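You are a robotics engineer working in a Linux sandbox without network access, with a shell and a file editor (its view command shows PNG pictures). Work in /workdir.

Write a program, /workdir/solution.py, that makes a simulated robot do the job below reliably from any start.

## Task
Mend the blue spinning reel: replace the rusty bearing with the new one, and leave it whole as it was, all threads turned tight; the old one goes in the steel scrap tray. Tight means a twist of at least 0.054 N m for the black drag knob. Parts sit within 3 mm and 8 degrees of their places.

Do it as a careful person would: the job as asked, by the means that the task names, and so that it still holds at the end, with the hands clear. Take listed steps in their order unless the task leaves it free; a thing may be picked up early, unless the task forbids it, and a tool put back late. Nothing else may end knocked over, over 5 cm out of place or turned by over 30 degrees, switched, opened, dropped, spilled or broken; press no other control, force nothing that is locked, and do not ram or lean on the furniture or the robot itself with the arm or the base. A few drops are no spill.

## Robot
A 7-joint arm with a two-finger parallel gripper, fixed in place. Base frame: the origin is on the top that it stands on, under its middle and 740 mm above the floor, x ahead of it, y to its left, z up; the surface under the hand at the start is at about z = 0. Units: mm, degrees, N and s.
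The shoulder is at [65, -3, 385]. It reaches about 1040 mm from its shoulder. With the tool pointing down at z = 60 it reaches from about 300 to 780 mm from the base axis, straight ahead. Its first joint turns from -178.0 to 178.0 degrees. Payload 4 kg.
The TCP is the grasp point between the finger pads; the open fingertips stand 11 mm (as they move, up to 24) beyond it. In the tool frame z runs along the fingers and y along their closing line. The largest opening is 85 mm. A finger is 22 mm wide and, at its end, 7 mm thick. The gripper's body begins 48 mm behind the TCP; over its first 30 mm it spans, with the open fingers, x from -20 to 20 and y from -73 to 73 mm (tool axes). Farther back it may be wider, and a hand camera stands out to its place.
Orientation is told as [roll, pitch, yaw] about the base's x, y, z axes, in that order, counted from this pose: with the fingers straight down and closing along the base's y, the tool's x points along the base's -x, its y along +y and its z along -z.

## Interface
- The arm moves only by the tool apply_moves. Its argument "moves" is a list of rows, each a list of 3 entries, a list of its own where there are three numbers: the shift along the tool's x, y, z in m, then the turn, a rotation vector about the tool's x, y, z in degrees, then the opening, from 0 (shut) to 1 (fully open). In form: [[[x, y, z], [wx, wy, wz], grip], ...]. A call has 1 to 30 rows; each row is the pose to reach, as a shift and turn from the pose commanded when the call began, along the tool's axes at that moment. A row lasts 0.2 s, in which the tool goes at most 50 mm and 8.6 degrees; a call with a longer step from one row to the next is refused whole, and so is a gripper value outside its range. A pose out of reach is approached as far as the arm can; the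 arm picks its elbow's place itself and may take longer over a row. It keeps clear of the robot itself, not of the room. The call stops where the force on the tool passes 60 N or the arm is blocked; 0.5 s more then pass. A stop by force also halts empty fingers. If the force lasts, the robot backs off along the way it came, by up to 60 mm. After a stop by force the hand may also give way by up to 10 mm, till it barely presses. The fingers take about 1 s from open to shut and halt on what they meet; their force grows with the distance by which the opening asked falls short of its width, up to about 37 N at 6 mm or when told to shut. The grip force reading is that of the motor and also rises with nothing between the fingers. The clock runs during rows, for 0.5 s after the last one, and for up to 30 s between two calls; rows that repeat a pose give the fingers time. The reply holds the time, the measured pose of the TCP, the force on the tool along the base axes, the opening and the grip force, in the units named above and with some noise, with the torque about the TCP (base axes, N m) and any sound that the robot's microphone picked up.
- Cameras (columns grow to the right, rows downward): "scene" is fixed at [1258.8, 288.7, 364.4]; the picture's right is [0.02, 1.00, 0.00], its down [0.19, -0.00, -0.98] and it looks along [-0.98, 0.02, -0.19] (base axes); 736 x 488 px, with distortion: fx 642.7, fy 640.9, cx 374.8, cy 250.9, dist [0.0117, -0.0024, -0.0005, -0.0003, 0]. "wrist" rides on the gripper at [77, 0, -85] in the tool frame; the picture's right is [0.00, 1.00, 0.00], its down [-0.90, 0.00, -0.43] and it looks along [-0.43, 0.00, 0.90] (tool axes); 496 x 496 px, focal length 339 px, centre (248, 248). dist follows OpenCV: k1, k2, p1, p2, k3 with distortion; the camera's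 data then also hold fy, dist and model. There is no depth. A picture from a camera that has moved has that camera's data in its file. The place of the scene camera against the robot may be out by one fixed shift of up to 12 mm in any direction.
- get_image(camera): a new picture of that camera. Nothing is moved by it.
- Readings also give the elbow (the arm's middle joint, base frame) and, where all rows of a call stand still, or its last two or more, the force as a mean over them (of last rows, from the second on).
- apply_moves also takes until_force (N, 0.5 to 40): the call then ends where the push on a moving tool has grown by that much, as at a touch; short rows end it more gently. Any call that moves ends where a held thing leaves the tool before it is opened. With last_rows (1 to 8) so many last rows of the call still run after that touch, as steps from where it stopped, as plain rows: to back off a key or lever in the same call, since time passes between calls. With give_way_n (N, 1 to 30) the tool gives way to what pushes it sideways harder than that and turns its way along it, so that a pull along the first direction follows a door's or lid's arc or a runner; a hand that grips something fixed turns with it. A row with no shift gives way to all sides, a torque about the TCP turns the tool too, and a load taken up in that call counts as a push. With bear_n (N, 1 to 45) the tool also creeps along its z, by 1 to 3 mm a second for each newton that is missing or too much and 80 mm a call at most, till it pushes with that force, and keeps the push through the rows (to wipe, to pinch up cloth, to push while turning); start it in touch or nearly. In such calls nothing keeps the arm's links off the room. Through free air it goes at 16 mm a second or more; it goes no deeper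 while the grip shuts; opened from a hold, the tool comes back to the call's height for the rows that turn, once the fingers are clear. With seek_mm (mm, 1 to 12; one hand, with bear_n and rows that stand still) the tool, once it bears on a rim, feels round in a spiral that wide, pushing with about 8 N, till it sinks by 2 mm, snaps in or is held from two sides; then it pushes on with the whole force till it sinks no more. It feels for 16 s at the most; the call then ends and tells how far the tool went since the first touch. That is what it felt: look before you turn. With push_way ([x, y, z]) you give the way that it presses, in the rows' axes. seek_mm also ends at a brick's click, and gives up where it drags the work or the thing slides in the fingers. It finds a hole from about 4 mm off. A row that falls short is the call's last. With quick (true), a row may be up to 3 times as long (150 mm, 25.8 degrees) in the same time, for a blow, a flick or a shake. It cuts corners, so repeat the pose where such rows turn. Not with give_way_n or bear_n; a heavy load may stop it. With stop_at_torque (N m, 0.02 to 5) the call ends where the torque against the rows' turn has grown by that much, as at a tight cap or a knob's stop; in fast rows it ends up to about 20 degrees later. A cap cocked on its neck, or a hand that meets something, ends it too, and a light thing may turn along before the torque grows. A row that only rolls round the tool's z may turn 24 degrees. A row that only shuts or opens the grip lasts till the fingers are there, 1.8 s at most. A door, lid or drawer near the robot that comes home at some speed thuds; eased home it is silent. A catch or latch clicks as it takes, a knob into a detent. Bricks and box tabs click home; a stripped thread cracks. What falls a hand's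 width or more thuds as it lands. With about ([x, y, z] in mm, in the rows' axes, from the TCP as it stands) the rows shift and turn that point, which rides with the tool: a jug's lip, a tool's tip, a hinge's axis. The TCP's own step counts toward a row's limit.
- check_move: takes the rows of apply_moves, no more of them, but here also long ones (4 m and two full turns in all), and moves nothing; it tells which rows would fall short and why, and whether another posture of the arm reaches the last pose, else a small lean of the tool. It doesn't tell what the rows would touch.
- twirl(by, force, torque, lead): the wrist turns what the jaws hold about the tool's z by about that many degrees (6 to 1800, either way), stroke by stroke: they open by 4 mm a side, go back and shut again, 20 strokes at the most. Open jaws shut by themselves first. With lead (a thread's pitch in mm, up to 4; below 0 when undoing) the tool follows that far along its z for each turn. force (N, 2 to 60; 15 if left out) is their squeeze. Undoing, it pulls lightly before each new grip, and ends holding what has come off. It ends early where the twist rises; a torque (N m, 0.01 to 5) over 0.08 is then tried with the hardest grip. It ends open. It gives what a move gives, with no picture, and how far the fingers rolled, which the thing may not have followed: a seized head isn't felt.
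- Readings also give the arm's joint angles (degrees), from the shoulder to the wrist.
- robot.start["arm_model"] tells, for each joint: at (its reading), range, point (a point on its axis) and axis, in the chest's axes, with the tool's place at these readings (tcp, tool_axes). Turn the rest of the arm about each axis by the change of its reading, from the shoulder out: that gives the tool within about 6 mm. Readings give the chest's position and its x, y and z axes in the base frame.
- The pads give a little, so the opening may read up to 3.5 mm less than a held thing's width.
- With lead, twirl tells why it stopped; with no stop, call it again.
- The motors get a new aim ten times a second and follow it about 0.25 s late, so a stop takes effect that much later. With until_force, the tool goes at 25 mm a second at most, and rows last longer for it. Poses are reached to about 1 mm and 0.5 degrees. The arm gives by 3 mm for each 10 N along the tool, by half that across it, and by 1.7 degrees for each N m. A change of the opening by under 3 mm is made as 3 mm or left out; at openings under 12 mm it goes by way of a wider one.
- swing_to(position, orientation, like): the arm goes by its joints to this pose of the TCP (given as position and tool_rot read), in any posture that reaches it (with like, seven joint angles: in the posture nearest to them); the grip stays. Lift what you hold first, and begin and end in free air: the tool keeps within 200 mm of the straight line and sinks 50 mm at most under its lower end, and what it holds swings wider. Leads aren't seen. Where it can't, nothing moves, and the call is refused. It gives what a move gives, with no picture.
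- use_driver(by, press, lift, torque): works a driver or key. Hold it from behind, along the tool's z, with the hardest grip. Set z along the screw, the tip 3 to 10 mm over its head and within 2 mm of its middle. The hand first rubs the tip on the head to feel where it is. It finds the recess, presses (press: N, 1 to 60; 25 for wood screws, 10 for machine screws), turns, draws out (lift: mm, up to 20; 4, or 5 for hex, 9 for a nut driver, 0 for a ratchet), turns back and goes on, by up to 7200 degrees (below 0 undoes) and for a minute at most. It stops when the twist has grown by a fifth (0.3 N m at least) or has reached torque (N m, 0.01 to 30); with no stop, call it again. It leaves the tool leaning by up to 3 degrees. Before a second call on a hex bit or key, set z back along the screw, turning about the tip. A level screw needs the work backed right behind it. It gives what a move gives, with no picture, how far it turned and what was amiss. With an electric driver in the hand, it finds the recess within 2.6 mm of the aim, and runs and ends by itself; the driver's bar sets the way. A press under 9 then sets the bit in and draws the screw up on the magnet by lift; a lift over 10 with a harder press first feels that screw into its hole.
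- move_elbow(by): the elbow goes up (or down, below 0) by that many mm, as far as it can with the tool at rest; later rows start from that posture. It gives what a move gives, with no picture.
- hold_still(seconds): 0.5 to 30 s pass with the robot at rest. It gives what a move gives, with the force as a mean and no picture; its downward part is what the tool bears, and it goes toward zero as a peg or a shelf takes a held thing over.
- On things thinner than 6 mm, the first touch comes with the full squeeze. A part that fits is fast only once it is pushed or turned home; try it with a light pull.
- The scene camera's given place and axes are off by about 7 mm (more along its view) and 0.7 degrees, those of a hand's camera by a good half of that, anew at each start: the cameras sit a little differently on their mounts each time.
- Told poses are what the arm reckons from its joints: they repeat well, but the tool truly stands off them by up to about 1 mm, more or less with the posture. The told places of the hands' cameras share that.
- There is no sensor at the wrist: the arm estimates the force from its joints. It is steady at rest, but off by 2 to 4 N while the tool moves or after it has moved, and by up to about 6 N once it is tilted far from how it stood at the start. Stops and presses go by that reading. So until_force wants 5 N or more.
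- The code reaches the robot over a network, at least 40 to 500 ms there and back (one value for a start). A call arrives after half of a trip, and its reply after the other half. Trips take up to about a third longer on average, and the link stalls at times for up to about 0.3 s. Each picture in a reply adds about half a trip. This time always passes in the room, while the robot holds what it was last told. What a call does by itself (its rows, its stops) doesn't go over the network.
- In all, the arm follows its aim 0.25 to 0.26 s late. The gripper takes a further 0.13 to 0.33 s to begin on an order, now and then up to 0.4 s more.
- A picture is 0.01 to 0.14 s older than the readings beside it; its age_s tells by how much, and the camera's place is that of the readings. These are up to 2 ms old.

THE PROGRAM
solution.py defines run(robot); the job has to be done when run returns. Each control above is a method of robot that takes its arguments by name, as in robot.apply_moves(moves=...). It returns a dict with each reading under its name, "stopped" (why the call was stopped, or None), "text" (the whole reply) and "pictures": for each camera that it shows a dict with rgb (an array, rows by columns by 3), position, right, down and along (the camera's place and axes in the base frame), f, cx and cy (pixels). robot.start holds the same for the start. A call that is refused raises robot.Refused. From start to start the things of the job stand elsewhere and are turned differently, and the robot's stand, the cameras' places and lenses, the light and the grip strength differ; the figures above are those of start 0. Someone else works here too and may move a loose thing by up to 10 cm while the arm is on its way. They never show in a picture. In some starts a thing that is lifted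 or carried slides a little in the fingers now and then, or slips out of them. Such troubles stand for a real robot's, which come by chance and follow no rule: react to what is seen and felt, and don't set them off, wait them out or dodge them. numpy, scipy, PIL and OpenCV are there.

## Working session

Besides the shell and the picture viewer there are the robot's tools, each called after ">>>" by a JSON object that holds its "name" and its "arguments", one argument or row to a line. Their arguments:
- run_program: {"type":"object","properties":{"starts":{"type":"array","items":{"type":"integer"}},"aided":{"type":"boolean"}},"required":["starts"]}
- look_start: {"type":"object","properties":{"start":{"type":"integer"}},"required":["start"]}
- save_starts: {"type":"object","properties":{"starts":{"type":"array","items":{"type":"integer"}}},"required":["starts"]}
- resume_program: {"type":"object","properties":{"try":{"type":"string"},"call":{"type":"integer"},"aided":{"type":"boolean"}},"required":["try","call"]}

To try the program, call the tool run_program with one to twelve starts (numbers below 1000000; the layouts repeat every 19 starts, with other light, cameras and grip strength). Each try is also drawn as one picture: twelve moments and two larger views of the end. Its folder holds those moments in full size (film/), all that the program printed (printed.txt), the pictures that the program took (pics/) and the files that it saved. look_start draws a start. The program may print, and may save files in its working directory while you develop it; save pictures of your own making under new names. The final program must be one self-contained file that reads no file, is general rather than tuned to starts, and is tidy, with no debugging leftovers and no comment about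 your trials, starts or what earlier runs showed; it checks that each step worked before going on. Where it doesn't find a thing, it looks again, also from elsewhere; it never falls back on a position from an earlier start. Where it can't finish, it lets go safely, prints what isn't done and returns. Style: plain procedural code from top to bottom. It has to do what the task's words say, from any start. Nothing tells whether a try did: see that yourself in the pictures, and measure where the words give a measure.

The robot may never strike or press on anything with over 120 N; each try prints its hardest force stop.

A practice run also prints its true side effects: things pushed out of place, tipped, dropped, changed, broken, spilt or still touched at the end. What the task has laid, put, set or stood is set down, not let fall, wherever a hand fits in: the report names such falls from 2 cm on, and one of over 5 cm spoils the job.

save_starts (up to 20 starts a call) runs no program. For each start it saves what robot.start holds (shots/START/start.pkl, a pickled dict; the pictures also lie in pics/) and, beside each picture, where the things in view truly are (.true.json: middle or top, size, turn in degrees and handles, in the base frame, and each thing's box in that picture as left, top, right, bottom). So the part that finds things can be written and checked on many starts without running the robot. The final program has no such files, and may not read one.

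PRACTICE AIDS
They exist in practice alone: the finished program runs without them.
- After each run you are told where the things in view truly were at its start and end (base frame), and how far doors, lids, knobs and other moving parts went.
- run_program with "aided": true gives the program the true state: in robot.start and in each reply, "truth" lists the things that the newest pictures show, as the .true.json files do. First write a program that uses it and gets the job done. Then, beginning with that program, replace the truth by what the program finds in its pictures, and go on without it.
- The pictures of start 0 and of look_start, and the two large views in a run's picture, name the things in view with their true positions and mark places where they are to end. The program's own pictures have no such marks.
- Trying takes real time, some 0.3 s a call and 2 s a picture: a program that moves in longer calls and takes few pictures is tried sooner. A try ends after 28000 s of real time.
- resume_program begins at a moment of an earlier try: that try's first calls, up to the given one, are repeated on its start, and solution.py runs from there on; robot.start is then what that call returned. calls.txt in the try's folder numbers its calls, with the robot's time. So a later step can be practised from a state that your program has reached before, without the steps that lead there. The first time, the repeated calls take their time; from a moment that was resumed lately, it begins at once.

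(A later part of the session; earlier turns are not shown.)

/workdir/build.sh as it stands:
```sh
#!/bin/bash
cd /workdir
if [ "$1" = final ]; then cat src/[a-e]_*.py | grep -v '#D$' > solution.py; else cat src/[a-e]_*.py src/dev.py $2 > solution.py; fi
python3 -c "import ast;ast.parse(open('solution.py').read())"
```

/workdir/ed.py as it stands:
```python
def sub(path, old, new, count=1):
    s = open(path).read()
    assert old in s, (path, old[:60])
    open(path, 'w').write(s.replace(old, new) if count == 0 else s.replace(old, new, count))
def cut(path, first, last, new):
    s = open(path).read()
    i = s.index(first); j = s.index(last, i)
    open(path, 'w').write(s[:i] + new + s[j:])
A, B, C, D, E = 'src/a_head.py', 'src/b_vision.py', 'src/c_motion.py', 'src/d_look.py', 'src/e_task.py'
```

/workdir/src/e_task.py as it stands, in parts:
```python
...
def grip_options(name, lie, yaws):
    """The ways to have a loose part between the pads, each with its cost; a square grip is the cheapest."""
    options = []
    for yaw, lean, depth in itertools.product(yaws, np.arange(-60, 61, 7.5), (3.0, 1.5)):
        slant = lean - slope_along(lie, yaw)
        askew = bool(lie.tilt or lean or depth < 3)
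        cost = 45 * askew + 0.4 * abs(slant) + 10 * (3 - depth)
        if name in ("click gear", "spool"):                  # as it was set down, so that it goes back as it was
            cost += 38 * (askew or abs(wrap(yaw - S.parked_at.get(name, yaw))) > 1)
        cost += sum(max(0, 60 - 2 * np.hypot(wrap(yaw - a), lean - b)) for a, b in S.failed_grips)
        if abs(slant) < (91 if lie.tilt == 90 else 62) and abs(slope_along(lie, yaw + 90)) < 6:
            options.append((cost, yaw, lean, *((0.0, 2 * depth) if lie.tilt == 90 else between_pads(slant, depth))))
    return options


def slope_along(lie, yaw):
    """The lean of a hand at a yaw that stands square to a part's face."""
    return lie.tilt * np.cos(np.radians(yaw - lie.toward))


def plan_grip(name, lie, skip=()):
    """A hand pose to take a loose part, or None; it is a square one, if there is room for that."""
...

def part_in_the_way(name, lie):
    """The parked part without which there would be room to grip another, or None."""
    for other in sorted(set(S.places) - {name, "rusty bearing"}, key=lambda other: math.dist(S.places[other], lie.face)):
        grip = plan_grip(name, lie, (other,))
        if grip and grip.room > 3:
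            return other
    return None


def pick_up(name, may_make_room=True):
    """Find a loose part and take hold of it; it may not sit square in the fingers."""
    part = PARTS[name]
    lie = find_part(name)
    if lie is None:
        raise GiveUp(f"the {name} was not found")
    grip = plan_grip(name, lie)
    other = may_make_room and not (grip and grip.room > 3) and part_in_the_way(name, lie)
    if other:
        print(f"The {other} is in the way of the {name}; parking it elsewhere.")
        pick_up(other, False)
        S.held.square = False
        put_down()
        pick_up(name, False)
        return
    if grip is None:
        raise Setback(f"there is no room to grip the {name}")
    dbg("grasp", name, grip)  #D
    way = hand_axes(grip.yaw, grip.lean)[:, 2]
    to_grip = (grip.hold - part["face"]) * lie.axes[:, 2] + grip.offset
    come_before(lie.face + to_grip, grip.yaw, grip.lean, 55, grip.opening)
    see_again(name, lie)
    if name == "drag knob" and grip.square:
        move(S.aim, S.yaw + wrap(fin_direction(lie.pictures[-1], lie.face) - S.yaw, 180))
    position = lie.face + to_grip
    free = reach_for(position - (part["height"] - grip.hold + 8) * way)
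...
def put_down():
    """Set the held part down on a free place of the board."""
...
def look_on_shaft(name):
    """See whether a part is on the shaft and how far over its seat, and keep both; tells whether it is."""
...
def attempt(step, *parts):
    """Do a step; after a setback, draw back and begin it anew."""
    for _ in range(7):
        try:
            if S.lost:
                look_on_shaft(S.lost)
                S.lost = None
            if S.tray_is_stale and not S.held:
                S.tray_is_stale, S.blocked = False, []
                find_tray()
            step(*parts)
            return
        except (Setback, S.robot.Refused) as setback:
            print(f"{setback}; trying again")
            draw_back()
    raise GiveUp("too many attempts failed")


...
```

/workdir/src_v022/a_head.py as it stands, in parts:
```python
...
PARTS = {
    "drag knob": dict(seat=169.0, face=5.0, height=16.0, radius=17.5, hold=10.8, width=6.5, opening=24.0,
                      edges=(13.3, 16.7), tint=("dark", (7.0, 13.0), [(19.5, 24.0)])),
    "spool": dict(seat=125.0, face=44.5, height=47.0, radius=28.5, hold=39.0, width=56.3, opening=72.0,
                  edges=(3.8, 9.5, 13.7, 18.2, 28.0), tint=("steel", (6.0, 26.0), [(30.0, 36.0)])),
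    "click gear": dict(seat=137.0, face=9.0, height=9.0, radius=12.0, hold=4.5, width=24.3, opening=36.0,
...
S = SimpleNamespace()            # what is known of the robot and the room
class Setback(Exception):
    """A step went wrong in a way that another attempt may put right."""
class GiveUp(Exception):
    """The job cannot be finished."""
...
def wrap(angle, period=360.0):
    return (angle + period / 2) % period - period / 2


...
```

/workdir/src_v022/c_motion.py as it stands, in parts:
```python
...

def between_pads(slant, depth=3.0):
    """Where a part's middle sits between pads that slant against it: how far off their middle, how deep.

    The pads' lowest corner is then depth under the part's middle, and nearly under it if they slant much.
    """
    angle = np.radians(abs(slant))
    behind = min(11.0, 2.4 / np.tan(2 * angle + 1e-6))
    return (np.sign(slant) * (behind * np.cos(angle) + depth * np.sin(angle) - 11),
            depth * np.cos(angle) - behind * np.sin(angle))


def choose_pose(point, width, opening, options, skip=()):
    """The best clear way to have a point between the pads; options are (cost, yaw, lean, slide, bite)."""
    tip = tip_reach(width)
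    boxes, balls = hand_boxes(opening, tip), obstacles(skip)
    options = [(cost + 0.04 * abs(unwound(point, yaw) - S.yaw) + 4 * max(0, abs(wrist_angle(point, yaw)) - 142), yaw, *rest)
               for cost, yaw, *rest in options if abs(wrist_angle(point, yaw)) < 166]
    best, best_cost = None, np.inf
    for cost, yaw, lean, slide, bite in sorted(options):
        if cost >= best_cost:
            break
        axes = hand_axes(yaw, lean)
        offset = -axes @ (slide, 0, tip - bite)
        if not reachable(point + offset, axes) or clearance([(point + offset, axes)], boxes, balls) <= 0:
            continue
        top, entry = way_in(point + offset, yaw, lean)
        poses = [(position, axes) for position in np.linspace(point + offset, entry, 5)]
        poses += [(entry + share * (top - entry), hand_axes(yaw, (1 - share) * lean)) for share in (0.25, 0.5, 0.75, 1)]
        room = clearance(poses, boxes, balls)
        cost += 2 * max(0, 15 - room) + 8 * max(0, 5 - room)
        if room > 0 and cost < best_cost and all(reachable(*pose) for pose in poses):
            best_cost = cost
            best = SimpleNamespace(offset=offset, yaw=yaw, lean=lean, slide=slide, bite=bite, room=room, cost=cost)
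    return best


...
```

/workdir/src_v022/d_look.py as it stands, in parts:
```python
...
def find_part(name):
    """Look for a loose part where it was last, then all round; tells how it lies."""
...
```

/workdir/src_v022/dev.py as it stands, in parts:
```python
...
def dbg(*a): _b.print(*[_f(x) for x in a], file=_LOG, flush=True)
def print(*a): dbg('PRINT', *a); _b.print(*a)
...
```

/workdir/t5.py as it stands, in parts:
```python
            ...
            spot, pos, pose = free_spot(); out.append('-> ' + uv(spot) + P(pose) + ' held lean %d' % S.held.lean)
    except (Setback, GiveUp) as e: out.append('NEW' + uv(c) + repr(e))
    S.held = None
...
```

```bash
cd /workdir && cat > fix.py <<'EOF'
from ed import *
cut(C, 'def between_pads(', 'def choose_pose(', '''def between_pads(slant, depth, shift):
    """Where a part's middle sits between pads that slant against it: how far off their middle, how deep.

    The pads' lowest corner is then depth under the part's middle, and nearly under it if they slant much;
    a shift moves that corner away along the part's face.
    """
    angle = np.radians(abs(slant))
    behind = min(11.0, 2.4 / np.tan(2 * angle + 1e-6)) + shift
    return (np.sign(slant) * (behind * np.cos(angle) + depth * np.sin(angle) - 11),
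            depth * np.cos(angle) - behind * np.sin(angle))


''')
cut(E, '    for yaw, lean, depth in itertools.product(yaws', 'def slope_along', '''    for yaw, lean in itertools.product(yaws, np.arange(-60, 61, 7.5)):
        slant = lean - slope_along(lie, yaw)
        if abs(slant) > (91 if lie.tilt == 90 else 62) or abs(slope_along(lie, yaw + 90)) > 6:
            continue
        for depth, shift in ((3.0, 0), (1.5, 0), (3.0, 6), (3.0, 11)):
            slide, bite = (0.0, 2 * depth) if lie.tilt == 90 else between_pads(slant, depth, shift)
            askew = bool(lie.tilt or lean or depth < 3 or shift)
            cost = 45 * askew + 0.4 * abs(slant) + 10 * (3 - depth) + 5 * shift
            if name in ("click gear", "spool"):              # as it was set down, so that it goes back as it was
                cost += 38 * (askew or abs(wrap(yaw - S.parked_at.get(name, yaw))) > 1)
            cost += sum(max(0, 60 - 2 * np.hypot(wrap(yaw - a), lean - b)) for a, b in S.failed_grips)
            if not shift or (abs(slide) < 8.5 and bite > -1.5):
                options.append((cost, yaw, lean, slide, bite))
    return options


''')
EOF
python3 fix.py && time python3 t24.py && sed -i 's/except (Setback, GiveUp) as e/except (Setback, GiveUp, AttributeError) as e/' t5.py && python3 t5.py
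```

```text
new bearing 228 none 6 tight 19 | alone: none 2 tight 9
    [(15, '(82,3)', None, None), (15, '(68,4)', None, None)]
click gear 228 none 13 tight 14 | alone: none 10 tight 8
    [(0, '(39,92)', None, None), (2, '(65,-63)', None, None), (9, '(64,39)', None, None), (11, '(60,-60)', None, None), (11, '(59,-65)', None, None), (12, '(68,-12)', None, None), (12, '(70,-3)', None, None), (13, '(-145,8)', None, None), (15, '(70,-25)', None, None), (16, '(47,78)', None, None)]
spool 228 none 0 tight 1 | alone: none 0 tight 1
    []
drag knob 228 none 0 tight 6 | alone: none 0 tight 6
    []
 0 | reach 468 | wrist -87 | knob(-50,-105)y-167 l0 s0 b3.0 r16 | pool(49,-105)y75 l0 s0 b3.0 r17 | gear(129,55)y75 l0 s0 b3.0 r16 | tray(202,-32)y150 l0 s0 b3.0 r10 | NEW(115,0)z18 y140 l0 s0 b3.0 r5 sq | 0 | 0 2.5s
 1 | reach 564 | wrist 49 | knob(-59,-95)y85 l0 s0 b3.0 r18 | pool(110,55)y165 l0 s0 b3.0 r15 | gear(90,-84)y90 l0 s0 b3.0 r16 | tray(207,-67)y15 l0 s0 b3.0 r10 | NEW(83,-137)z18 y90 l0 s0 b3.0 r29 sq | 0 | 0 3.4s
 2 | reach 568 | wrist -55 | knob(39,-114)y145 l0 s0 b3.0 r16 | pool(-130,-104)y90 l0 s0 b3.0 r44 | gear(109,-94)y90 l0 s0 b3.0 r20 | tray(127,-4)y135 l0 s0 b3.0 r8 | NEW(-38,-94)z18 y90 l0 s0 b3.0 r6 sq | 0 | 0 1.5s
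 3 | reach 568 | wrist -55 | knob(-50,-104)y-169 l0 s0 b3.0 r19 | pool(119,-4)y135 l0 s0 b3.0 r14 | gear(-120,-84)y90 l0 s0 b3.0 r15 | tray(61,-149)y90 l0 s0 b3.0 r9 | NEW(177,-89)z18 y140 l7 s-1 b1.8 r25 NONSQ | -> (-160,-44)y170 l7 s-1 b1.8 r16 held lean 7 | 0 | 0 2.6s
 4 | reach 498 | wrist -56 | knob(-50,-104)y-168 l0 s0 b3.0 r17 | pool(-170,15)y120 l0 s0 b3.0 r16 | gear(99,-74)y105 l0 s0 b3.0 r15 | tray(176,1)y90 l0 s0 b3.0 r10 | NEW(70,-126)z18 y90 l0 s0 b3.0 r27 sq | 0 | 0 2.4s
 5 | reach 479 | wrist -69 | knob(-50,-105)y-170 l0 s0 b3.0 r19 | pool(50,-105)y105 l0 s0 b3.0 r15 | gear(-120,-85)y90 l0 s0 b3.0 r15 | tray(150,20)y90 l0 s0 b3.0 r10 | NEW(196,-122)z18 y90 l0 s0 b3.0 r50 sq | 0 | 0 2.0s
 6 | reach 483 | wrist -75 | knob(-30,-114)y-164 l0 s0 b3.0 r17 | pool(79,-84)y90 l0 s0 b3.0 r15 | gear(-90,-84)y90 l0 s0 b3.0 r14 | tray(196,-134)y150 l0 s0 b3.0 r10 | NEW(159,-41)z18 y170 l0 s0 b3.0 r17 sq | 0 | 0 3.2s
 7 | reach 568 | wrist -55 | knob(-50,-104)y-169 l0 s0 b3.0 r19 | pool(-170,15)y120 l0 s0 b3.0 r16 | gear(19,-114)y60 l0 s0 b3.0 r12 | tray(137,7)y45 l0 s0 b3.0 r10 | NEW(79,-118)z18 y90 l0 s0 b3.0 r17 sq | 0 | 0 1.9s
 8 | reach 563 | wrist 49 | knob(-60,-95)y85 l0 s0 b3.0 r18 | pool(49,-105)y75 l0 s0 b3.0 r17 | gear(130,-65)y60 l0 s0 b3.0 r16 | tray(150,19)y90 l0 s0 b3.0 r10 | NEW(203,-59)z18 y90 l0 s0 b3.0 r24 sq | 0 | 0 1.9s
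 9 | reach 540 | wrist -59 | knob(-60,-104)y179 l0 s0 b3.0 r20 | pool(89,-84)y90 l0 s0 b3.0 r18 | gear(129,15)y150 l0 s0 b3.0 r17 | tray(211,-96)y15 l-10 s0 b3.0 r10 | NEW(6,-88)z18 y65 l-22 s7 b1.9 r11 NONSQ | -> (-120,-84)y65 l-22 s7 b1.9 r15 held lean -22 | 0 | 0 3.0s
10 | reach 564 | wrist 49 | knob(-59,-95)y85 l0 s0 b3.0 r18 | pool(80,-84)y90 l0 s0 b3.0 r15 | gear(-130,-85)y90 l0 s0 b3.0 r19 | tray(135,23)y60 l0 s0 b3.0 r9 | NEW(187,-107)z18 y90 l0 s0 b3.0 r24 sq | 0 | 0 2.4s
11 | reach 568 | wrist -55 | knob(-50,-104)y-169 l0 s0 b3.0 r19 | pool(-170,-14)y60 l0 s0 b3.0 r16 | gear(39,-114)y105 l0 s0 b3.0 r15 | tray(128,12)y-150 l0 s0 b3.0 r9 | NEW(114,-101)z18 y90 l0 s0 b3.0 r32 sq | 0 | 0 2.2s
12 | reach 517 | wrist -64 | knob(-20,-114)y-160 l0 s0 b3.0 r15 | pool(-120,-104)y90 l0 s0 b3.0 r42 | gear(99,-74)y105 l0 s0 b3.0 r16 | tray(144,-152)y105 l0 s0 b3.0 r10 | NEW(125,33)z18 y150 l0 s0 b3.0 r16 sq | 0 | 0 3.0s
13 | reach 563 | wrist 49 | knob(-59,-95)y85 l0 s0 b3.0 r18 | pool(30,-105)y135 l0 s0 b3.0 r14 | gear(-130,-85)y90 l0 s0 b3.0 r19 | tray(129,-18)y120 l0 s0 b3.0 r8 | NEW(120,-148)z11 y90 l-15 s-8 b2.0 r25 NONSQ | -> (120,-104)y-60 l37 s-8 b2.0 r17 held lean 37 | 0 | 0 5.5s
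14 | reach 489 | wrist -48 | knob(-50,-104)y-176 l0 s0 b3.0 r16 | pool(49,-104)y105 l0 s0 b3.0 r15 | gear(-120,-84)y90 l0 s0 b3.0 r15 | tray(149,19)y90 l0 s0 b3.0 r10 | NEW(164,-57)z18 y90 l0 s0 b3.0 r22 sq | 0 | 0 2.1s
15 | reach 540 | wrist -59 | knob(-30,-114)y-165 l0 s0 b3.0 r17 | pool(-130,-104)y90 l0 s0 b3.0 r42 | gear(109,-104)y120 l0 s0 b3.0 r16 | tray(153,-9)y105 l0 s0 b3.0 r10 | NEW(56,-89)z18 y105 l-15 s6 b1.8 r16 NONSQ | -> (39,-114)y90 l-15 s6 b1.8 r21 held lean -15 | 0 | 0 1.9s
16 | reach 563 | wrist 49 | knob(-59,-95)y85 l0 s0 b3.0 r18 | pool(80,-84)y90 l0 s0 b3.0 r15 | gear(130,55)y75 l0 s0 b3.0 r16 | tray(207,-112)y60 l0 s0 b3.0 r10 | NEW(106,4)z18 y-170 l-15 s6 b1.8 r14 NONSQ | -> (150,-4)y-80 l-15 s6 b1.8 r15 held lean -15 | 0 | 0 3.3s
17 | reach 483 | wrist -75 | knob(-30,-114)y-164 l0 s0 b3.0 r17 | pool(69,-94)y120 l0 s0 b3.0 r16 | gear(-90,-84)y90 l0 s0 b3.0 r14 | tray(149,19)y90 l0 s0 b3.0 r11 | NEW(144,-164)z4 y90 l0 s0 b3.0 r19 sq | 0 | 0 2.1s
18 | reach 564 | wrist 49 | knob(-59,-95)y85 l0 s0 b3.0 r18 | pool(110,55)y165 l0 s0 b3.0 r15 | gear(120,-34)y120 l0 s0 b3.0 r15 | tray(42,-141)y105 l0 s0 b3.0 r10 | NEW(126,-168)z4 y130 l0 s0 b3.0 r2 sq | 0 | 0 2.5s
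real	1m32.833s
user	2m58.178s
sys	0m0.091s
```

```bash
cd /workdir && python3 mkres.py 022_start66 33 5 && ./build.sh dev res.py && python3 lint.py | head
```

```text
unused local rise fit_face
unused local corners tray_balls
unused local z tray_balls
unused local top choose_pose
unused local true misses
unused local fit_at slanted_lie
unused local spread slanted_lie
unused local z turn_knob
unused local shaft turn_knob
unused local high tighten_knob
```

>>> {"name": "resume_program", "arguments": {
  "try": "022_start66",
  "call": 176,
  "aided": true
}}

```text
start 66: the program ran to its end; ended at 452 s after 94 calls; force stops 0; side effects: none; picture: runs/023_start66/film.png
truly, at the start (base frame, mm): new bearing middle [650.0, 80.0, 18.0], turned -85.0 degrees; spool with green line middle [583.0, 138.0, 148.0], turned 45.0 degrees; black drag knob middle [583.0, 138.0, 177.0], turned 45.0 degrees; scrap top [801.0, 219.0, 18.0], turned 146.0 degrees; blue spinning reel middle [545.0, 128.0, 94.0], turned 45.0 degrees; spinning reel leaflet middle [342.0, 290.0, 133.0], turned 40.0 degrees; reel service board middle [587.0, 120.0, 7.0], turned 45.0 degrees
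truly, at the end (base frame, mm): new bearing middle [681.0, 109.0, 18.0], turned -88.0 degrees; spool with green line middle [689.0, 126.0, 42.0], turned 44.0 degrees; black drag knob middle [616.0, 25.0, 22.0], turned 45.0 degrees; scrap top [802.0, 220.0, 17.0], turned 146.0 degrees; blue spinning reel middle [545.0, 129.0, 94.0], turned 45.0 degrees; spinning reel leaflet middle [342.0, 290.0, 133.0], turned 40.0 degrees; reel service board middle [587.0, 120.0, 7.0], turned 45.0 degrees
The spool is in the way of the new bearing; parking it elsewhere.
the spool slipped out of the fingers; trying again
Could not fit the new bearing: the new bearing was not found.
Not done: fit the new bearing; fit the click gear; fit the spool; screw the drag knob tight.
```

```bash
cd /workdir && grep -v -E "touch$" runs/023_start66/log.txt | cut -c1-220 | head -120
```

```text
===== find the reel, the tray and the new bearing
===== take off the drag knob
===== take off the spool
===== take off the click gear
===== put the rusty bearing in the scrap tray
===== fit the new bearing
   . apply 5  319.80 (567) [571.0, 149.8, 232.1] [-0.2, 0.3, 134.8] F [0.3, -1.6, -0.6] Tz -0.13 w 31.80 j [31, 25, -47]
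PIC 1 new [681, 109, 18] t0 y-88 | gear [643, 252, 18] t0 y105 | spool [707, 147, 38] t0 y45 | knob [616, 25, 22] t0 y45 | reel [545, 129, 94] t0 y45 | tray [803, 221, 23] t16 y146
  is_part collar [582.91 138.21 128.  ] [0. 0. 1.] [0.65] [0.65]
   . apply 2  322.00 (570) [601.6, 127.6, 232.8] [-0.1, 0.2, 135.2] F [1.6, -3.6, -0.6] Tz 0.21 w 31.80 j [27, 25, -44]
PIC 2 new [681, 109, 18] t0 y-88 | gear [643, 252, 18] t0 y105 | spool [707, 147, 38] t0 y45 | knob [616, 25, 22] t0 y45 | reel [545, 129, 94] t0 y45 | tray [803, 221, 23] t16 y146
  likely new bearing 1.08 [680.56 109.49  23.  ]
   . apply 4  324.00 (573) [718.3, 71.2, 233.5] [0.0, 0.1, 135.2] F [-1.5, -0.7, -0.2] Tz 0.05 w 31.80 j [14, 23, -42]
   . apply 1  324.90 (574) [718.4, 72.1, 231.8] [-0.1, 0.2, 134.7] F [-0.8, -0.1, -0.3] Tz -0.04 w 31.80 j [14, 24, -42]
PIC 3 new [681, 109, 18] t0 y-88 | spool [707, 147, 38] t0 y45 | knob [616, 25, 22] t0 y45 | rusty [821, 239, 14] t16 y-29 | reel [545, 129, 94] t0 y45 | tray [803, 221, 23] t16 y146
  flat new bearing 1.30 [680.71 109.72  21.  ]
  is_part new bearing [680.9 109.3  23. ] [0. 0. 1.] [0.9  0.86] [0.84 0.8 ]
PRINT The spool is in the way of the new bearing; parking it elsewhere.
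   . apply 4  328.20 (578) [661.2, 191.8, 231.8] [0.0, 0.4, 134.6] F [-0.8, -1.8, 0.7] Tz 0.05 w 31.80 j [28, 25, -52]
PIC 4 new [681, 109, 18] t0 y-88 | gear [643, 252, 18] t0 y105 | spool [707, 147, 38] t0 y45 | knob [616, 25, 22] t0 y45 | rusty [821, 239, 14] t16 y-29 | reel [545, 129, 94] t0 y45 | tray [803, 221, 23] t16 y146
  likely spool 1.07 [706.4  147.44  58.5 ]
   . apply 3  329.90 (581) [732.1, 121.8, 231.1] [0.0, 0.0, 134.7] F [-1.5, -1.4, -1.1] Tz 0.14 w 31.80 j [17, 24, -48]
   . apply 1  331.00 (582) [734.6, 119.7, 232.3] [-0.1, 0.2, 135.1] F [0.1, 0.6, 0.7] Tz 0.03 w 31.80 j [16, 24, -47]
   . apply 1  331.90 (583) [733.3, 121.0, 232.3] [0.1, -0.3, 135.1] F [-0.4, -1.2, -1.0] Tz 0.09 w 31.80 j [16, 24, -48]
PIC 5 new [681, 109, 18] t0 y-88 | gear [643, 252, 18] t0 y105 | spool [707, 147, 38] t0 y45 | knob [616, 25, 22] t0 y45 | rusty [821, 239, 14] t16 y-29 | tray [803, 221, 23] t16 y146 | reel [545, 129, 94] t0 y45
  flat spool 1.05 [706.35 147.55  56.5 ]
  is_part spool [706.55 147.28  58.5 ] [0. 0. 1.] [0.64 0.58] [0.98 0.87]
grasp spool offset=[ 0.    0.   17.04] yaw=140.00 lean=0.00 slide=0.00 bite=3.00 room=20.64 cost=0.20 hold=39.00 width=56.30 opening=72.00 square=True
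   . apply 2  334.90 (587) [707.1, 147.6, 232.3] [0.1, -0.1, 139.9] F [-0.5, 0.3, -1.4] Tz 0.19 w 31.80 j [20, 23, -44]
   . apply 1  336.40 (588) [707.2, 147.1, 232.1] [0.1, -0.1, 139.9] F [-0.6, -0.4, -0.6] Tz 0.16 w 72.20 j [20, 23, -44]
   . apply 5  338.10 (590) [706.3, 146.4, 124.9] [0.1, -0.1, 139.8] F [-0.7, 0.0, 2.1] Tz -0.15 w 72.20 j [20, 22, -42]
PIC 6 new [681, 109, 18] t0 y-88 | gear [643, 252, 18] t0 y105 | spool [707, 147, 38] t0 y45 | knob [616, 25, 22] t0 y45 | rusty [821, 239, 14] t16 y-29 | tray [803, 221, 23] t16 y146 | reel [545, 129, 94] t0 y45
  again [ 0.56 -0.79  0.  ]
  is_part spool [707.12 146.49  58.5 ] [0. 0. 1.] [0.57 0.59] [0.9  0.87]
   . apply 10 {'until_force': 7.0} 341.90 (594) [706.5, 146.6, 86.7] [0.1, -0.1, 139.9] F [0.2, 0.5, 1.3] Tz 0.13 w 72.20 j [21, 22, -42]
PIC 7 new [681, 109, 18] t0 y-88 | gear [643, 252, 18] t0 y105 | spool [707, 147, 38] t0 y45 | knob [616, 25, 22] t0 y45 | tray [803, 221, 23] t16 y146 | reel [545, 129, 94] t0 y45
  again [ 0.09 -0.15  0.  ]
  is_part spool [707.21 146.35  58.5 ] [0. 0. 1.] [0.59 0.57] [0.88 0.9 ]
   . apply 4 {'until_force': 7.0} 344.00 (597) [706.8, 146.3, 70.4] [0.1, -0.1, 139.9] F [-0.6, -1.5, 0.0] Tz 0.04 w 72.20 j [21, 22, -41]
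   . apply 1  345.80 (600) [707.0, 146.7, 71.2] [0.1, -0.1, 139.9] F [-0.6, -1.1, 0.1] Tz 0.05 w 56.20 j [21, 22, -41]
   . apply 4  347.40 (603) [706.8, 146.0, 95.6] [0.1, -0.1, 139.9] F [-2.2, -2.4, -1.1] Tz 0.09 w 56.20 j [21, 22, -42]
spot spool [531.09 -32.02  14.  ] offset=[ 0.    0.   17.06] yaw=140.00 lean=0.00 slide=0.00 bite=3.00 room=44.01 cost=0.00
   . apply 7  349.10 (605) [707.2, 145.8, 178.1] [0.3, -0.1, 139.9] F [0.8, -0.3, -1.0] Tz 0.03 w 15.90 j [21, 23, -43]
     >> stopped in row 4: the held thing left the tool; the commanded pose is now the measured one
PRINT the spool slipped out of the fingers; trying again
   . apply 1  350.60 (606) [707.3, 146.3, 178.0] [0.3, -0.2, 139.9] F [0.3, -0.6, -0.1] Tz 0.00 w 30.00 j [21, 23, -43]
   . apply 3  352.70 (608) [707.2, 145.9, 231.3] [0.2, -0.1, 139.9] F [-0.1, -0.2, -0.2] Tz 0.09 w 30.00 j [20, 23, -44]
   . apply 4  354.20 (609) [577.2, 143.0, 241.8] [-0.3, 0.2, 140.0] F [0.2, -0.3, 1.0] Tz 0.08 w 30.00 j [29, 23, -42]
PIC 8 new [681, 109, 18] t0 y-88 | gear [643, 252, 18] t0 y105 | spool [689, 126, 42] t10 y44 | knob [616, 25, 22] t0 y45 | reel [545, 129, 94] t0 y45 | tray [803, 221, 23] t16 y146
   . apply 3  355.80 (611) [519.5, 190.4, 241.0] [-0.1, 0.1, 139.9] F [1.2, -1.6, -1.2] Tz -0.02 w 30.00 j [37, 24, -49]
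   . apply 1  356.60 (612) [520.3, 192.2, 242.8] [-0.1, 0.0, 139.9] F [0.0, -1.5, -0.8] Tz 0.05 w 30.00 j [37, 24, -49]
PIC 9 new [681, 109, 18] t0 y-88 | gear [643, 252, 18] t0 y105 | spool [689, 126, 42] t10 y44 | knob [616, 25, 22] t0 y45 | reel [545, 129, 94] t0 y45 | tray [803, 221, 23] t16 y146
height on shaft spool [-1.57  1.17 54.  ] 0.18 1.12
   . apply 2  360.40 (618) [572.3, 150.5, 232.4] [0.1, -0.5, 135.0] F [1.3, -2.0, 0.1] Tz 0.05 w 30.00 j [30, 24, -47]
PIC 10 new [681, 109, 18] t0 y-88 | gear [643, 252, 18] t0 y105 | spool [689, 126, 42] t10 y44 | knob [616, 25, 22] t0 y45 | reel [545, 129, 94] t0 y45 | tray [803, 221, 23] t16 y146
  is_part collar [582.54 138.22 128.  ] [0. 0. 1.] [0.67] [0.65]
   . apply 2  362.60 (621) [634.2, 157.3, 232.8] [0.1, -0.3, 135.1] F [-0.4, -0.2, 0.6] Tz -0.12 w 30.00 j [27, 25, -47]
PIC 11 new [681, 109, 18] t0 y-88 | gear [643, 252, 18] t0 y105 | spool [689, 126, 42] t10 y44 | knob [616, 25, 22] t0 y45 | rusty [821, 239, 14] t16 y-29 | reel [545, 129, 94] t0 y45 | tray [803, 221, 23] t16 y146
   . apply 3  364.40 (624) [683.6, 222.1, 231.7] [0.3, -0.3, 135.1] F [-0.9, -1.6, 1.0] Tz 0.12 w 30.00 j [27, 24, -55]
   . apply 1  365.30 (624) [684.9, 220.2, 233.2] [0.0, 0.2, 135.1] F [0.1, -1.6, 0.2] Tz -0.02 w 30.00 j [28, 24, -55]
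   . apply 1  366.20 (625) [684.0, 220.6, 231.9] [0.0, 0.1, 135.1] F [0.5, -1.3, -0.3] Tz 0.08 w 30.00 j [28, 24, -55]
PIC 12 new [681, 109, 18] t0 y-88 | gear [643, 252, 18] t0 y105 | spool [689, 126, 42] t10 y44 | knob [616, 25, 22] t0 y45 | rusty [821, 239, 14] t16 y-29 | tray [803, 221, 23] t16 y146 | reel [545, 129, 94] t0 y45
   . apply 4  368.90 (629) [592.8, 312.3, 231.0] [-0.4, -0.1, 135.0] F [-0.9, -0.7, -0.6] Tz 0.20 w 30.00 j [41, 24, -63]
PIC 13 new [681, 109, 18] t0 y-88 | gear [643, 252, 18] t0 y105 | spool [689, 126, 42] t10 y44 | knob [616, 25, 22] t0 y45 | reel [545, 129, 94] t0 y45 | tray [803, 221, 23] t16 y146
   . apply 7  372.20 (633) [601.7, 89.6, 230.0] [-0.4, -0.1, 135.0] F [-0.1, -1.3, 0.0] Tz 0.04 w 30.00 j [23, 25, -40]
   . apply 1  373.10 (633) [603.2, 90.2, 232.2] [0.1, 0.0, 135.0] F [-2.3, -0.5, -2.2] Tz 0.08 w 30.00 j [23, 25, -40]
PIC 14 new [681, 109, 18] t0 y-88 | gear [643, 252, 18] t0 y105 | spool [689, 126, 42] t10 y44 | knob [616, 25, 22] t0 y45 | reel [545, 129, 94] t0 y45 | tray [803, 221, 23] t16 y146
   . apply 5  375.30 (636) [468.5, 19.6, 233.3] [-0.1, 0.0, 135.0] F [0.7, -0.5, -0.1] Tz -0.01 w 30.00 j [21, 26, -32]
   . apply 1  376.10 (637) [468.3, 18.8, 231.5] [0.1, 0.0, 135.0] F [-0.1, 0.5, 2.0] Tz 0.08 w 30.00 j [21, 26, -32]
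PIC 15 new [681, 109, 18] t0 y-88 | spool [689, 126, 42] t10 y44 | knob [616, 25, 22] t0 y45 | reel [545, 129, 94] t0 y45 | tray [803, 221, 23] t16 y146
   . apply 4  378.10 (641) [383.8, 104.3, 232.0] [0.1, 0.2, 135.0] F [-0.2, -1.2, 0.5] Tz 0.11 w 30.00 j [38, 26, -49]
PIC 16 new [681, 109, 18] t0 y-88 | spool [689, 126, 42] t10 y44 | knob [616, 25, 22] t0 y45 | reel [545, 129, 94] t0 y45
   . apply 5  380.20 (644) [462.4, 231.5, 230.7] [0.4, 0.1, 134.9] F [0.3, -1.6, -0.6] Tz 0.08 w 30.00 j [46, 25, -60]
   . apply 1  381.10 (644) [460.9, 230.6, 231.8] [-0.3, 0.0, 134.9] F [1.5, 0.3, 1.0] Tz 0.02 w 30.00 j [46, 25, -59]
PIC 17 new [681, 109, 18] t0 y-88 | gear [643, 252, 18] t0 y105 | spool [689, 126, 42] t10 y44 | knob [616, 25, 22] t0 y45 | reel [545, 129, 94] t0 y45 | tray [803, 221, 23] t16 y146
  likely new bearing 0.60 [560.85 148.77  23.  ]
   . apply 8  383.90 (648) [547.4, 96.1, 232.1] [0.0, -0.2, 74.9] F [-0.6, -0.7, -0.2] Tz 0.04 w 30.00 j [35, 40, -92]
PIC 18 new [681, 109, 18] t0 y-88 | spool [689, 126, 42] t10 y44 | knob [616, 25, 22] t0 y45 | rusty [821, 239, 14] t16 y-29 | reel [545, 129, 94] t0 y45 | tray [803, 221, 23] t16 y146
  flat new bearing 0.16 [556.67 153.59  51.  ]
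  is_part new bearing [559.95 154.69  41.  ] [0. 0. 1.] [0.11 0.07] [ 0.19 -0.07]
   . apply 22  389.50 (655) [613.7, 224.0, 232.1] [0.0, -0.1, -125.1] F [-0.8, -0.5, -1.3] Tz -0.06 w 30.00 j [21, -2, 32]
PIC 19 new [681, 109, 18] t0 y-88 | gear [643, 252, 18] t0 y105 | spool [689, 126, 42] t10 y44 | knob [616, 25, 22] t0 y45 | rusty [821, 239, 14] t16 y-29 | reel [545, 129, 94] t0 y45 | tray [803, 221, 23] t16 y146
   . apply 14  393.40 (660) [476.9, 187.8, 232.1] [0.2, -0.2, -25.0] F [-0.1, -2.1, -0.2] Tz 0.11 w 30.00 j [5, -28, 113]
PIC 20 new [681, 109, 18] t0 y-88 | gear [643, 252, 18] t0 y105 | spool [689, 126, 42] t10 y44 | knob [616, 25, 22] t0 y45 | reel [545, 129, 94] t0 y45 | tray [803, 221, 23] t16 y146
  slanted new bearing 0.26 [561.32 158.14  27.21] 64 182
  flat again 0.21
   . apply 8  398.40 (668) [725.0, 237.8, 231.8] [0.1, 0.1, -25.2] F [-0.7, -0.2, 0.5] Tz 0.16 w 30.00 j [16, -24, 131]
PIC 21 new [681, 109, 18] t0 y-88 | gear [643, 252, 18] t0 y105 | spool [689, 126, 42] t10 y44 | knob [616, 25, 22] t0 y45 | rusty [821, 239, 14] t16 y-29 | tray [803, 221, 23] t16 y146 | reel [545, 129, 94] t0 y45
   . apply 14  402.40 (672) [418.3, -113.1, 231.6] [0.4, 0.0, -65.1] F [0.5, -1.2, -0.8] Tz 0.07 w 30.00 j [-34, -22, 120]
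   . apply 1  403.30 (673) [419.9, -112.6, 232.0] [-0.5, 0.1, -65.0] F [0.0, -0.7, -0.5] Tz 0.12 w 30.00 j [-33, -22, 119]
PIC 22 new [681, 109, 18] t0 y-88 | spool [689, 126, 42] t10 y44 | knob [616, 25, 22] t0 y45 | reel [545, 129, 94] t0 y45
   . apply 11  407.50 (678) [694.2, 133.4, 240.2] [-0.1, 0.1, -45.1] F [-1.0, -2.1, -0.1] Tz -0.16 w 30.00 j [4, -22, 114]
   . apply 1  408.40 (679) [692.4, 134.2, 241.8] [-0.2, 0.1, -45.1] F [-1.4, -0.6, 0.8] Tz -0.07 w 30.00 j [4, -22, 114]
   . apply 3  410.70 (681) [692.5, 136.1, 241.2] [-0.1, 20.2, -44.9] F [1.3, -1.4, -1.9] Tz 0.16 w 30.00 j [1, -28, 123]
   . apply 1  411.60 (682) [693.4, 133.2, 242.6] [0.0, 20.2, -44.9] F [0.1, -0.7, -1.3] Tz 0.07 w 30.00 j [1, -28, 124]
PIC 23 new [681, 109, 18] t0 y-88 | gear [643, 252, 18] t0 y105 | spool [689, 126, 42] t10 y44 | knob [616, 25, 22] t0 y45 | rusty [821, 239, 14] t16 y-29 | reel [545, 129, 94] t0 y45 | tray [803, 221, 23] t16 y146
   . apply 3  413.60 (684) [693.1, 133.2, 243.7] [0.1, 0.0, -44.9] F [-1.8, -1.6, 0.0] Tz 0.00 w 30.00 j [4, -22, 114]
   . apply 1  414.50 (685) [693.7, 134.3, 241.6] [0.1, 0.0, -44.8] F [-0.8, -2.2, 0.3] Tz 0.10 w 30.00 j [4, -22, 114]
   . apply 3  415.80 (687) [686.7, 218.9, 231.3] [-0.4, -0.2, -45.0] F [-1.2, -1.1, 1.5] Tz -0.04 w 30.00 j [13, -21, 108]
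PIC 24 new [681, 109, 18] t0 y-88 | gear [643, 252, 18] t0 y105 | spool [689, 126, 42] t10 y44 | knob [616, 25, 22] t0 y45 | rusty [821, 239, 14] t16 y-29 | tray [803, 221, 23] t16 y146 | reel [545, 129, 94] t0 y45
   . apply 7  418.30 (690) [696.7, -3.1, 232.0] [-0.1, 0.1, -44.9] F [0.9, -0.1, -0.9] Tz -0.04 w 30.00 j [-9, -22, 126]
PIC 25 new [681, 109, 18] t0 y-88 | spool [689, 126, 42] t10 y44 | knob [616, 25, 22] t0 y45 | reel [545, 129, 94] t0 y45 | tray [803, 221, 23] t16 y146
   . apply 5  420.40 (693) [543.4, -87.9, 232.6] [0.2, -0.4, -65.1] F [-0.3, -1.5, -0.7] Tz 0.12 w 30.00 j [-23, -20, 112]
PIC 26 new [681, 109, 18] t0 y-88 | spool [689, 126, 42] t10 y44 | knob [616, 25, 22] t0 y45 | reel [545, 129, 94] t0 y45
   . apply 4  422.30 (696) [457.9, -2.3, 231.7] [0.0, -0.5, -65.0] F [1.7, -0.4, -2.1] Tz -0.20 w 30.00 j [-16, -22, 101]
PIC 27 new [681, 109, 18] t0 y-88 | spool [689, 126, 42] t10 y44 | knob [616, 25, 22] t0 y45 | reel [545, 129, 94] t0 y45
   . apply 5  424.50 (699) [536.4, 124.8, 230.4] [-0.3, -0.4, -65.0] F [-1.0, 1.1, -1.2] Tz -0.06 w 30.00 j [3, -20, 88]
   . apply 1  425.50 (700) [536.4, 124.0, 232.7] [0.3, 0.0, -65.0] F [-2.1, -1.4, -0.7] Tz 0.06 w 30.00 j [2, -20, 88]
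PIC 28 new [681, 109, 18] t0 y-88 | gear [643, 252, 18] t0 y105 | spool [689, 126, 42] t10 y44 | knob [616, 25, 22] t0 y45 | reel [545, 129, 94] t0 y45 | tray [803, 221, 23] t16 y146
   . apply 8  428.40 (704) [722.0, 246.6, 234.1] [-0.3, 0.2, -125.0] F [-1.0, 0.2, -1.5] Tz 0.04 w 30.00 j [20, -4, 34]
   . apply 1  429.30 (705) [721.2, 246.2, 232.5] [0.3, 0.3, -124.9] F [-1.0, -2.0, -1.8] Tz -0.05 w 30.00 j [20, -4, 34]
PIC 29 new [681, 109, 18] t0 y-88 | gear [643, 252, 18] t0 y105 | spool [689, 126, 42] t10 y44 | knob [616, 25, 22] t0 y45 | rusty [821, 239, 14] t16 y-29 | tray [803, 221, 23] t16 y146 | reel [545, 129, 94] t0 y45
  likely new bearing 0.48 [818.82 241.35  23.  ]
   . apply 8  432.20 (709) [737.8, 196.6, 232.1] [0.1, 0.4, 174.7] F [-2.2, 0.3, -1.0] Tz -0.05 w 30.00 j [17, 3, -21]
PIC 30 new [681, 109, 18] t0 y-88 | gear [643, 252, 18] t0 y105 | spool [689, 126, 42] t10 y44 | knob [616, 25, 22] t0 y45 | rusty [821, 239, 14] t16 y-29 | tray [803, 221, 23] t16 y146 | reel [545, 129, 94] t0 y45
  flat new bearing 0.68 [820.67 240.12  17.  ]
  is_part new bearing [820.4  240.47  18.5 ] [0. 0. 1.] [0.76 0.65] [0. 0.]
   . apply 14  436.20 (713) [704.9, 286.0, 231.1] [0.4, 0.0, -85.0] F [0.5, -2.5, -2.2] Tz -0.02 w 30.00 j [22, -8, 69]
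   . apply 1  437.10 (714) [705.7, 287.0, 232.9] [-0.3, -0.1, -85.1] F [0.8, -2.2, 0.5] Tz 0.04 w 30.00 j [23, -8, 70]
PIC 31 new [681, 109, 18] t0 y-88 | gear [643, 252, 18] t0 y105 | spool [689, 126, 42] t10 y44 | knob [616, 25, 22] t0 y45 | rusty [821, 239, 14] t16 y-29 | tray [803, 221, 23] t16 y146 | reel [545, 129, 94] t0 y45
```

View /workdir/runs/023_start66/film.png

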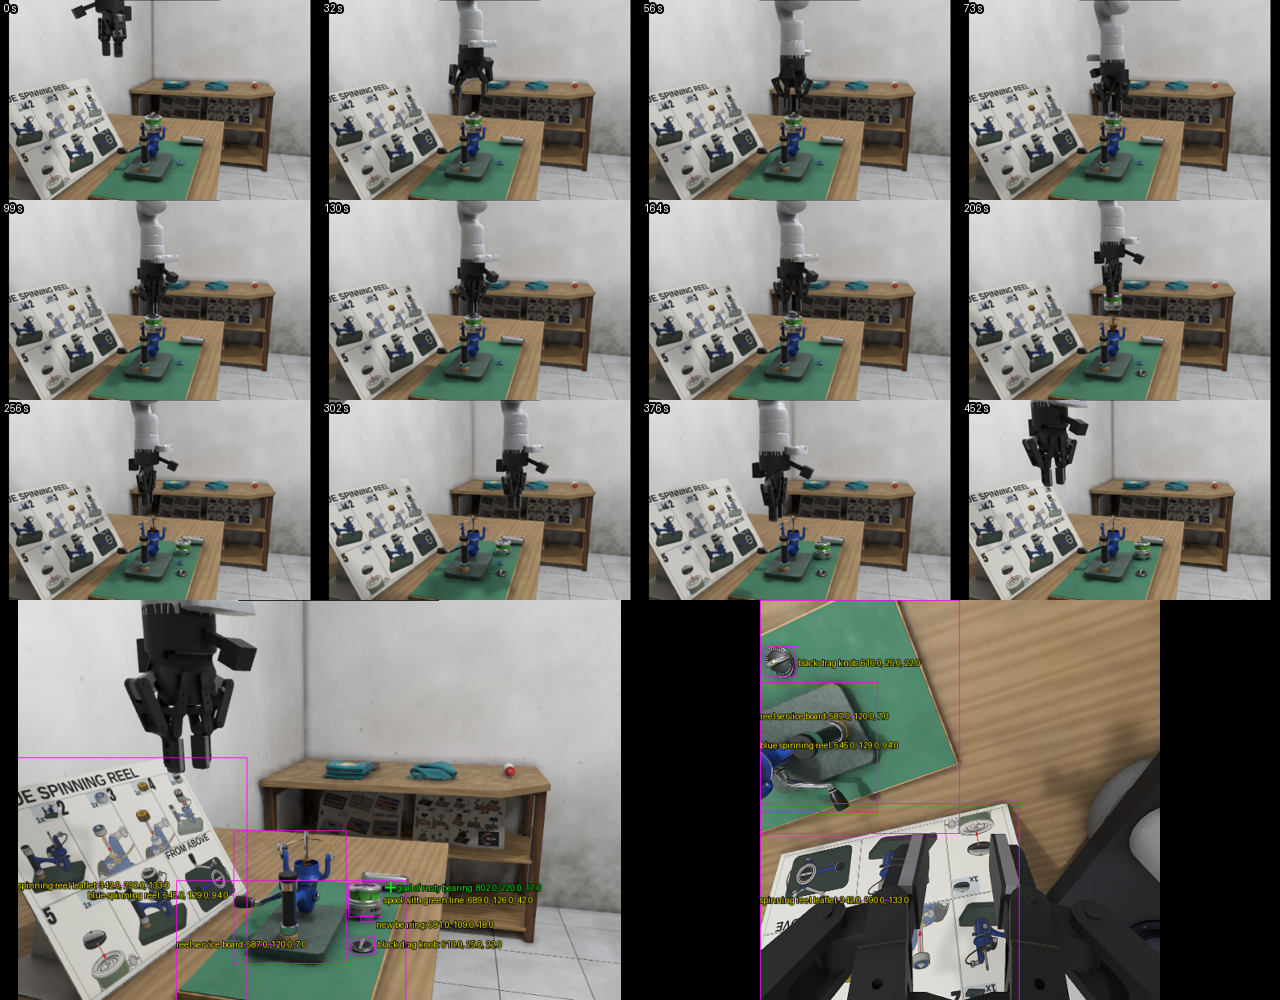

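```bash
cd /workdir && cat > fix.py <<'EOF'
from ed import *
cut(E, 'def part_in_the_way(', '    dbg("grasp"', '''def part_in_the_way(name, lie):
    """The parked part that may cover another, or without which there would be room to grip it; or None."""
    gaps = {other: math.dist(place, S.last_seen[name]) - PARTS[other]["radius"]
            for other, place in S.places.items() if other not in (name, "rusty bearing")}
    for other in sorted(gaps, key=gaps.get):
        grip = lie and plan_grip(name, lie, (other,))
        if (grip and grip.room > 3) or (lie is None and gaps[other] < 15):
            return other
    return None


def find_grip(name):
    """Find a loose part and plan a grip on it; tells how it lies and the grip, each None if there is none."""
    lie = find_part(name)
    return lie, lie and plan_grip(name, lie)


def pick_up(name, may_make_room=True):
    """Find a loose part and take hold of it; it may not sit square in the fingers."""
    part = PARTS[name]
    lie, grip = find_grip(name)
    other = may_make_room and not (grip and grip.room > 3) and part_in_the_way(name, lie)
    if other:
        print(f"The {other} is in the way of the {name}; parking it elsewhere.")
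        pick_up(other, may_make_room=False)
        S.held.square = False
        put_down()
        lie, grip = find_grip(name)
    if lie is None:
        raise GiveUp(f"the {name} was not found")
    if grip is None:
        raise Setback(f"there is no room to grip the {name}")
''')
sub(E, '''            if S.lost:
                look_on_shaft(S.lost)
                S.lost = None
''', '''            if S.lost and not look_on_shaft(S.lost) and S.lost not in parts:
                find_part(S.lost)
            S.lost = None
''')
EOF
python3 fix.py && ./build.sh dev res.py && grep -n "S.places.pop\|S.last_seen" src/*.py
```

```text
src/c_motion.py:157:        S.last_seen[S.lost] = at_height(S.position, BOARD_TOP)
src/d_look.py:254:    for spot in ([S.last_seen[name]] if name in S.last_seen else []) + 2 * tour():
src/d_look.py:263:                S.places[name] = S.last_seen[name] = middle - PARTS[name]["height"] / 2 * UP
src/d_look.py:265:    S.places.pop(name, None)
src/e_task.py:12:    S.places.pop(name, None)
src/e_task.py:87:    gaps = {other: math.dist(place, S.last_seen[name]) - PARTS[other]["radius"]
src/e_task.py:157:        cost += 150 * (np.linalg.norm((spots - S.last_seen[held.name])[:, :2], axis=1) < 30)
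src/e_task.py:204:                S.places[name] = S.last_seen[name] = spot
src/e_task.py:430:    S.last_seen[held.name] = at_height(S.position, TRAY_FLOOR)
```

>>> {"name": "resume_program", "arguments": {
  "try": "022_start66",
  "call": 176,
  "aided": true
}}

```text
start 66: the program ran to its end; ended at 862 s after 325 calls; force stops 0; side effects: none; picture: runs/024_start66/film.png
truly, at the start (base frame, mm): new bearing middle [650.0, 80.0, 18.0], turned -85.0 degrees; spool with green line middle [583.0, 138.0, 148.0], turned 45.0 degrees; black drag knob middle [583.0, 138.0, 177.0], turned 45.0 degrees; scrap top [801.0, 219.0, 18.0], turned 146.0 degrees; blue spinning reel middle [545.0, 128.0, 94.0], turned 45.0 degrees; spinning reel leaflet middle [342.0, 290.0, 133.0], turned 40.0 degrees; reel service board middle [587.0, 120.0, 7.0], turned 45.0 degrees
truly, at the end (base frame, mm): spool with green line middle [583.0, 138.0, 148.0], turned 45.0 degrees; black drag knob middle [583.0, 138.0, 177.0], turned 46.0 degrees; scrap top [803.0, 221.0, 17.0], turned 145.0 degrees; blue spinning reel middle [545.0, 128.0, 94.0], turned 45.0 degrees; reel service board middle [587.0, 120.0, 7.0], turned 45.0 degrees; spinning reel leaflet middle [342.0, 290.0, 133.0], turned 40.0 degrees; steel scrap tray middle [805.0, 223.0, 23.0], turned 145.0 degrees
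The spool is in the way of the new bearing; parking it elsewhere.
the click gear does not come to rest on its seat; trying again
The drag knob is tight: 0.41 N m.
The reel is mended.
```

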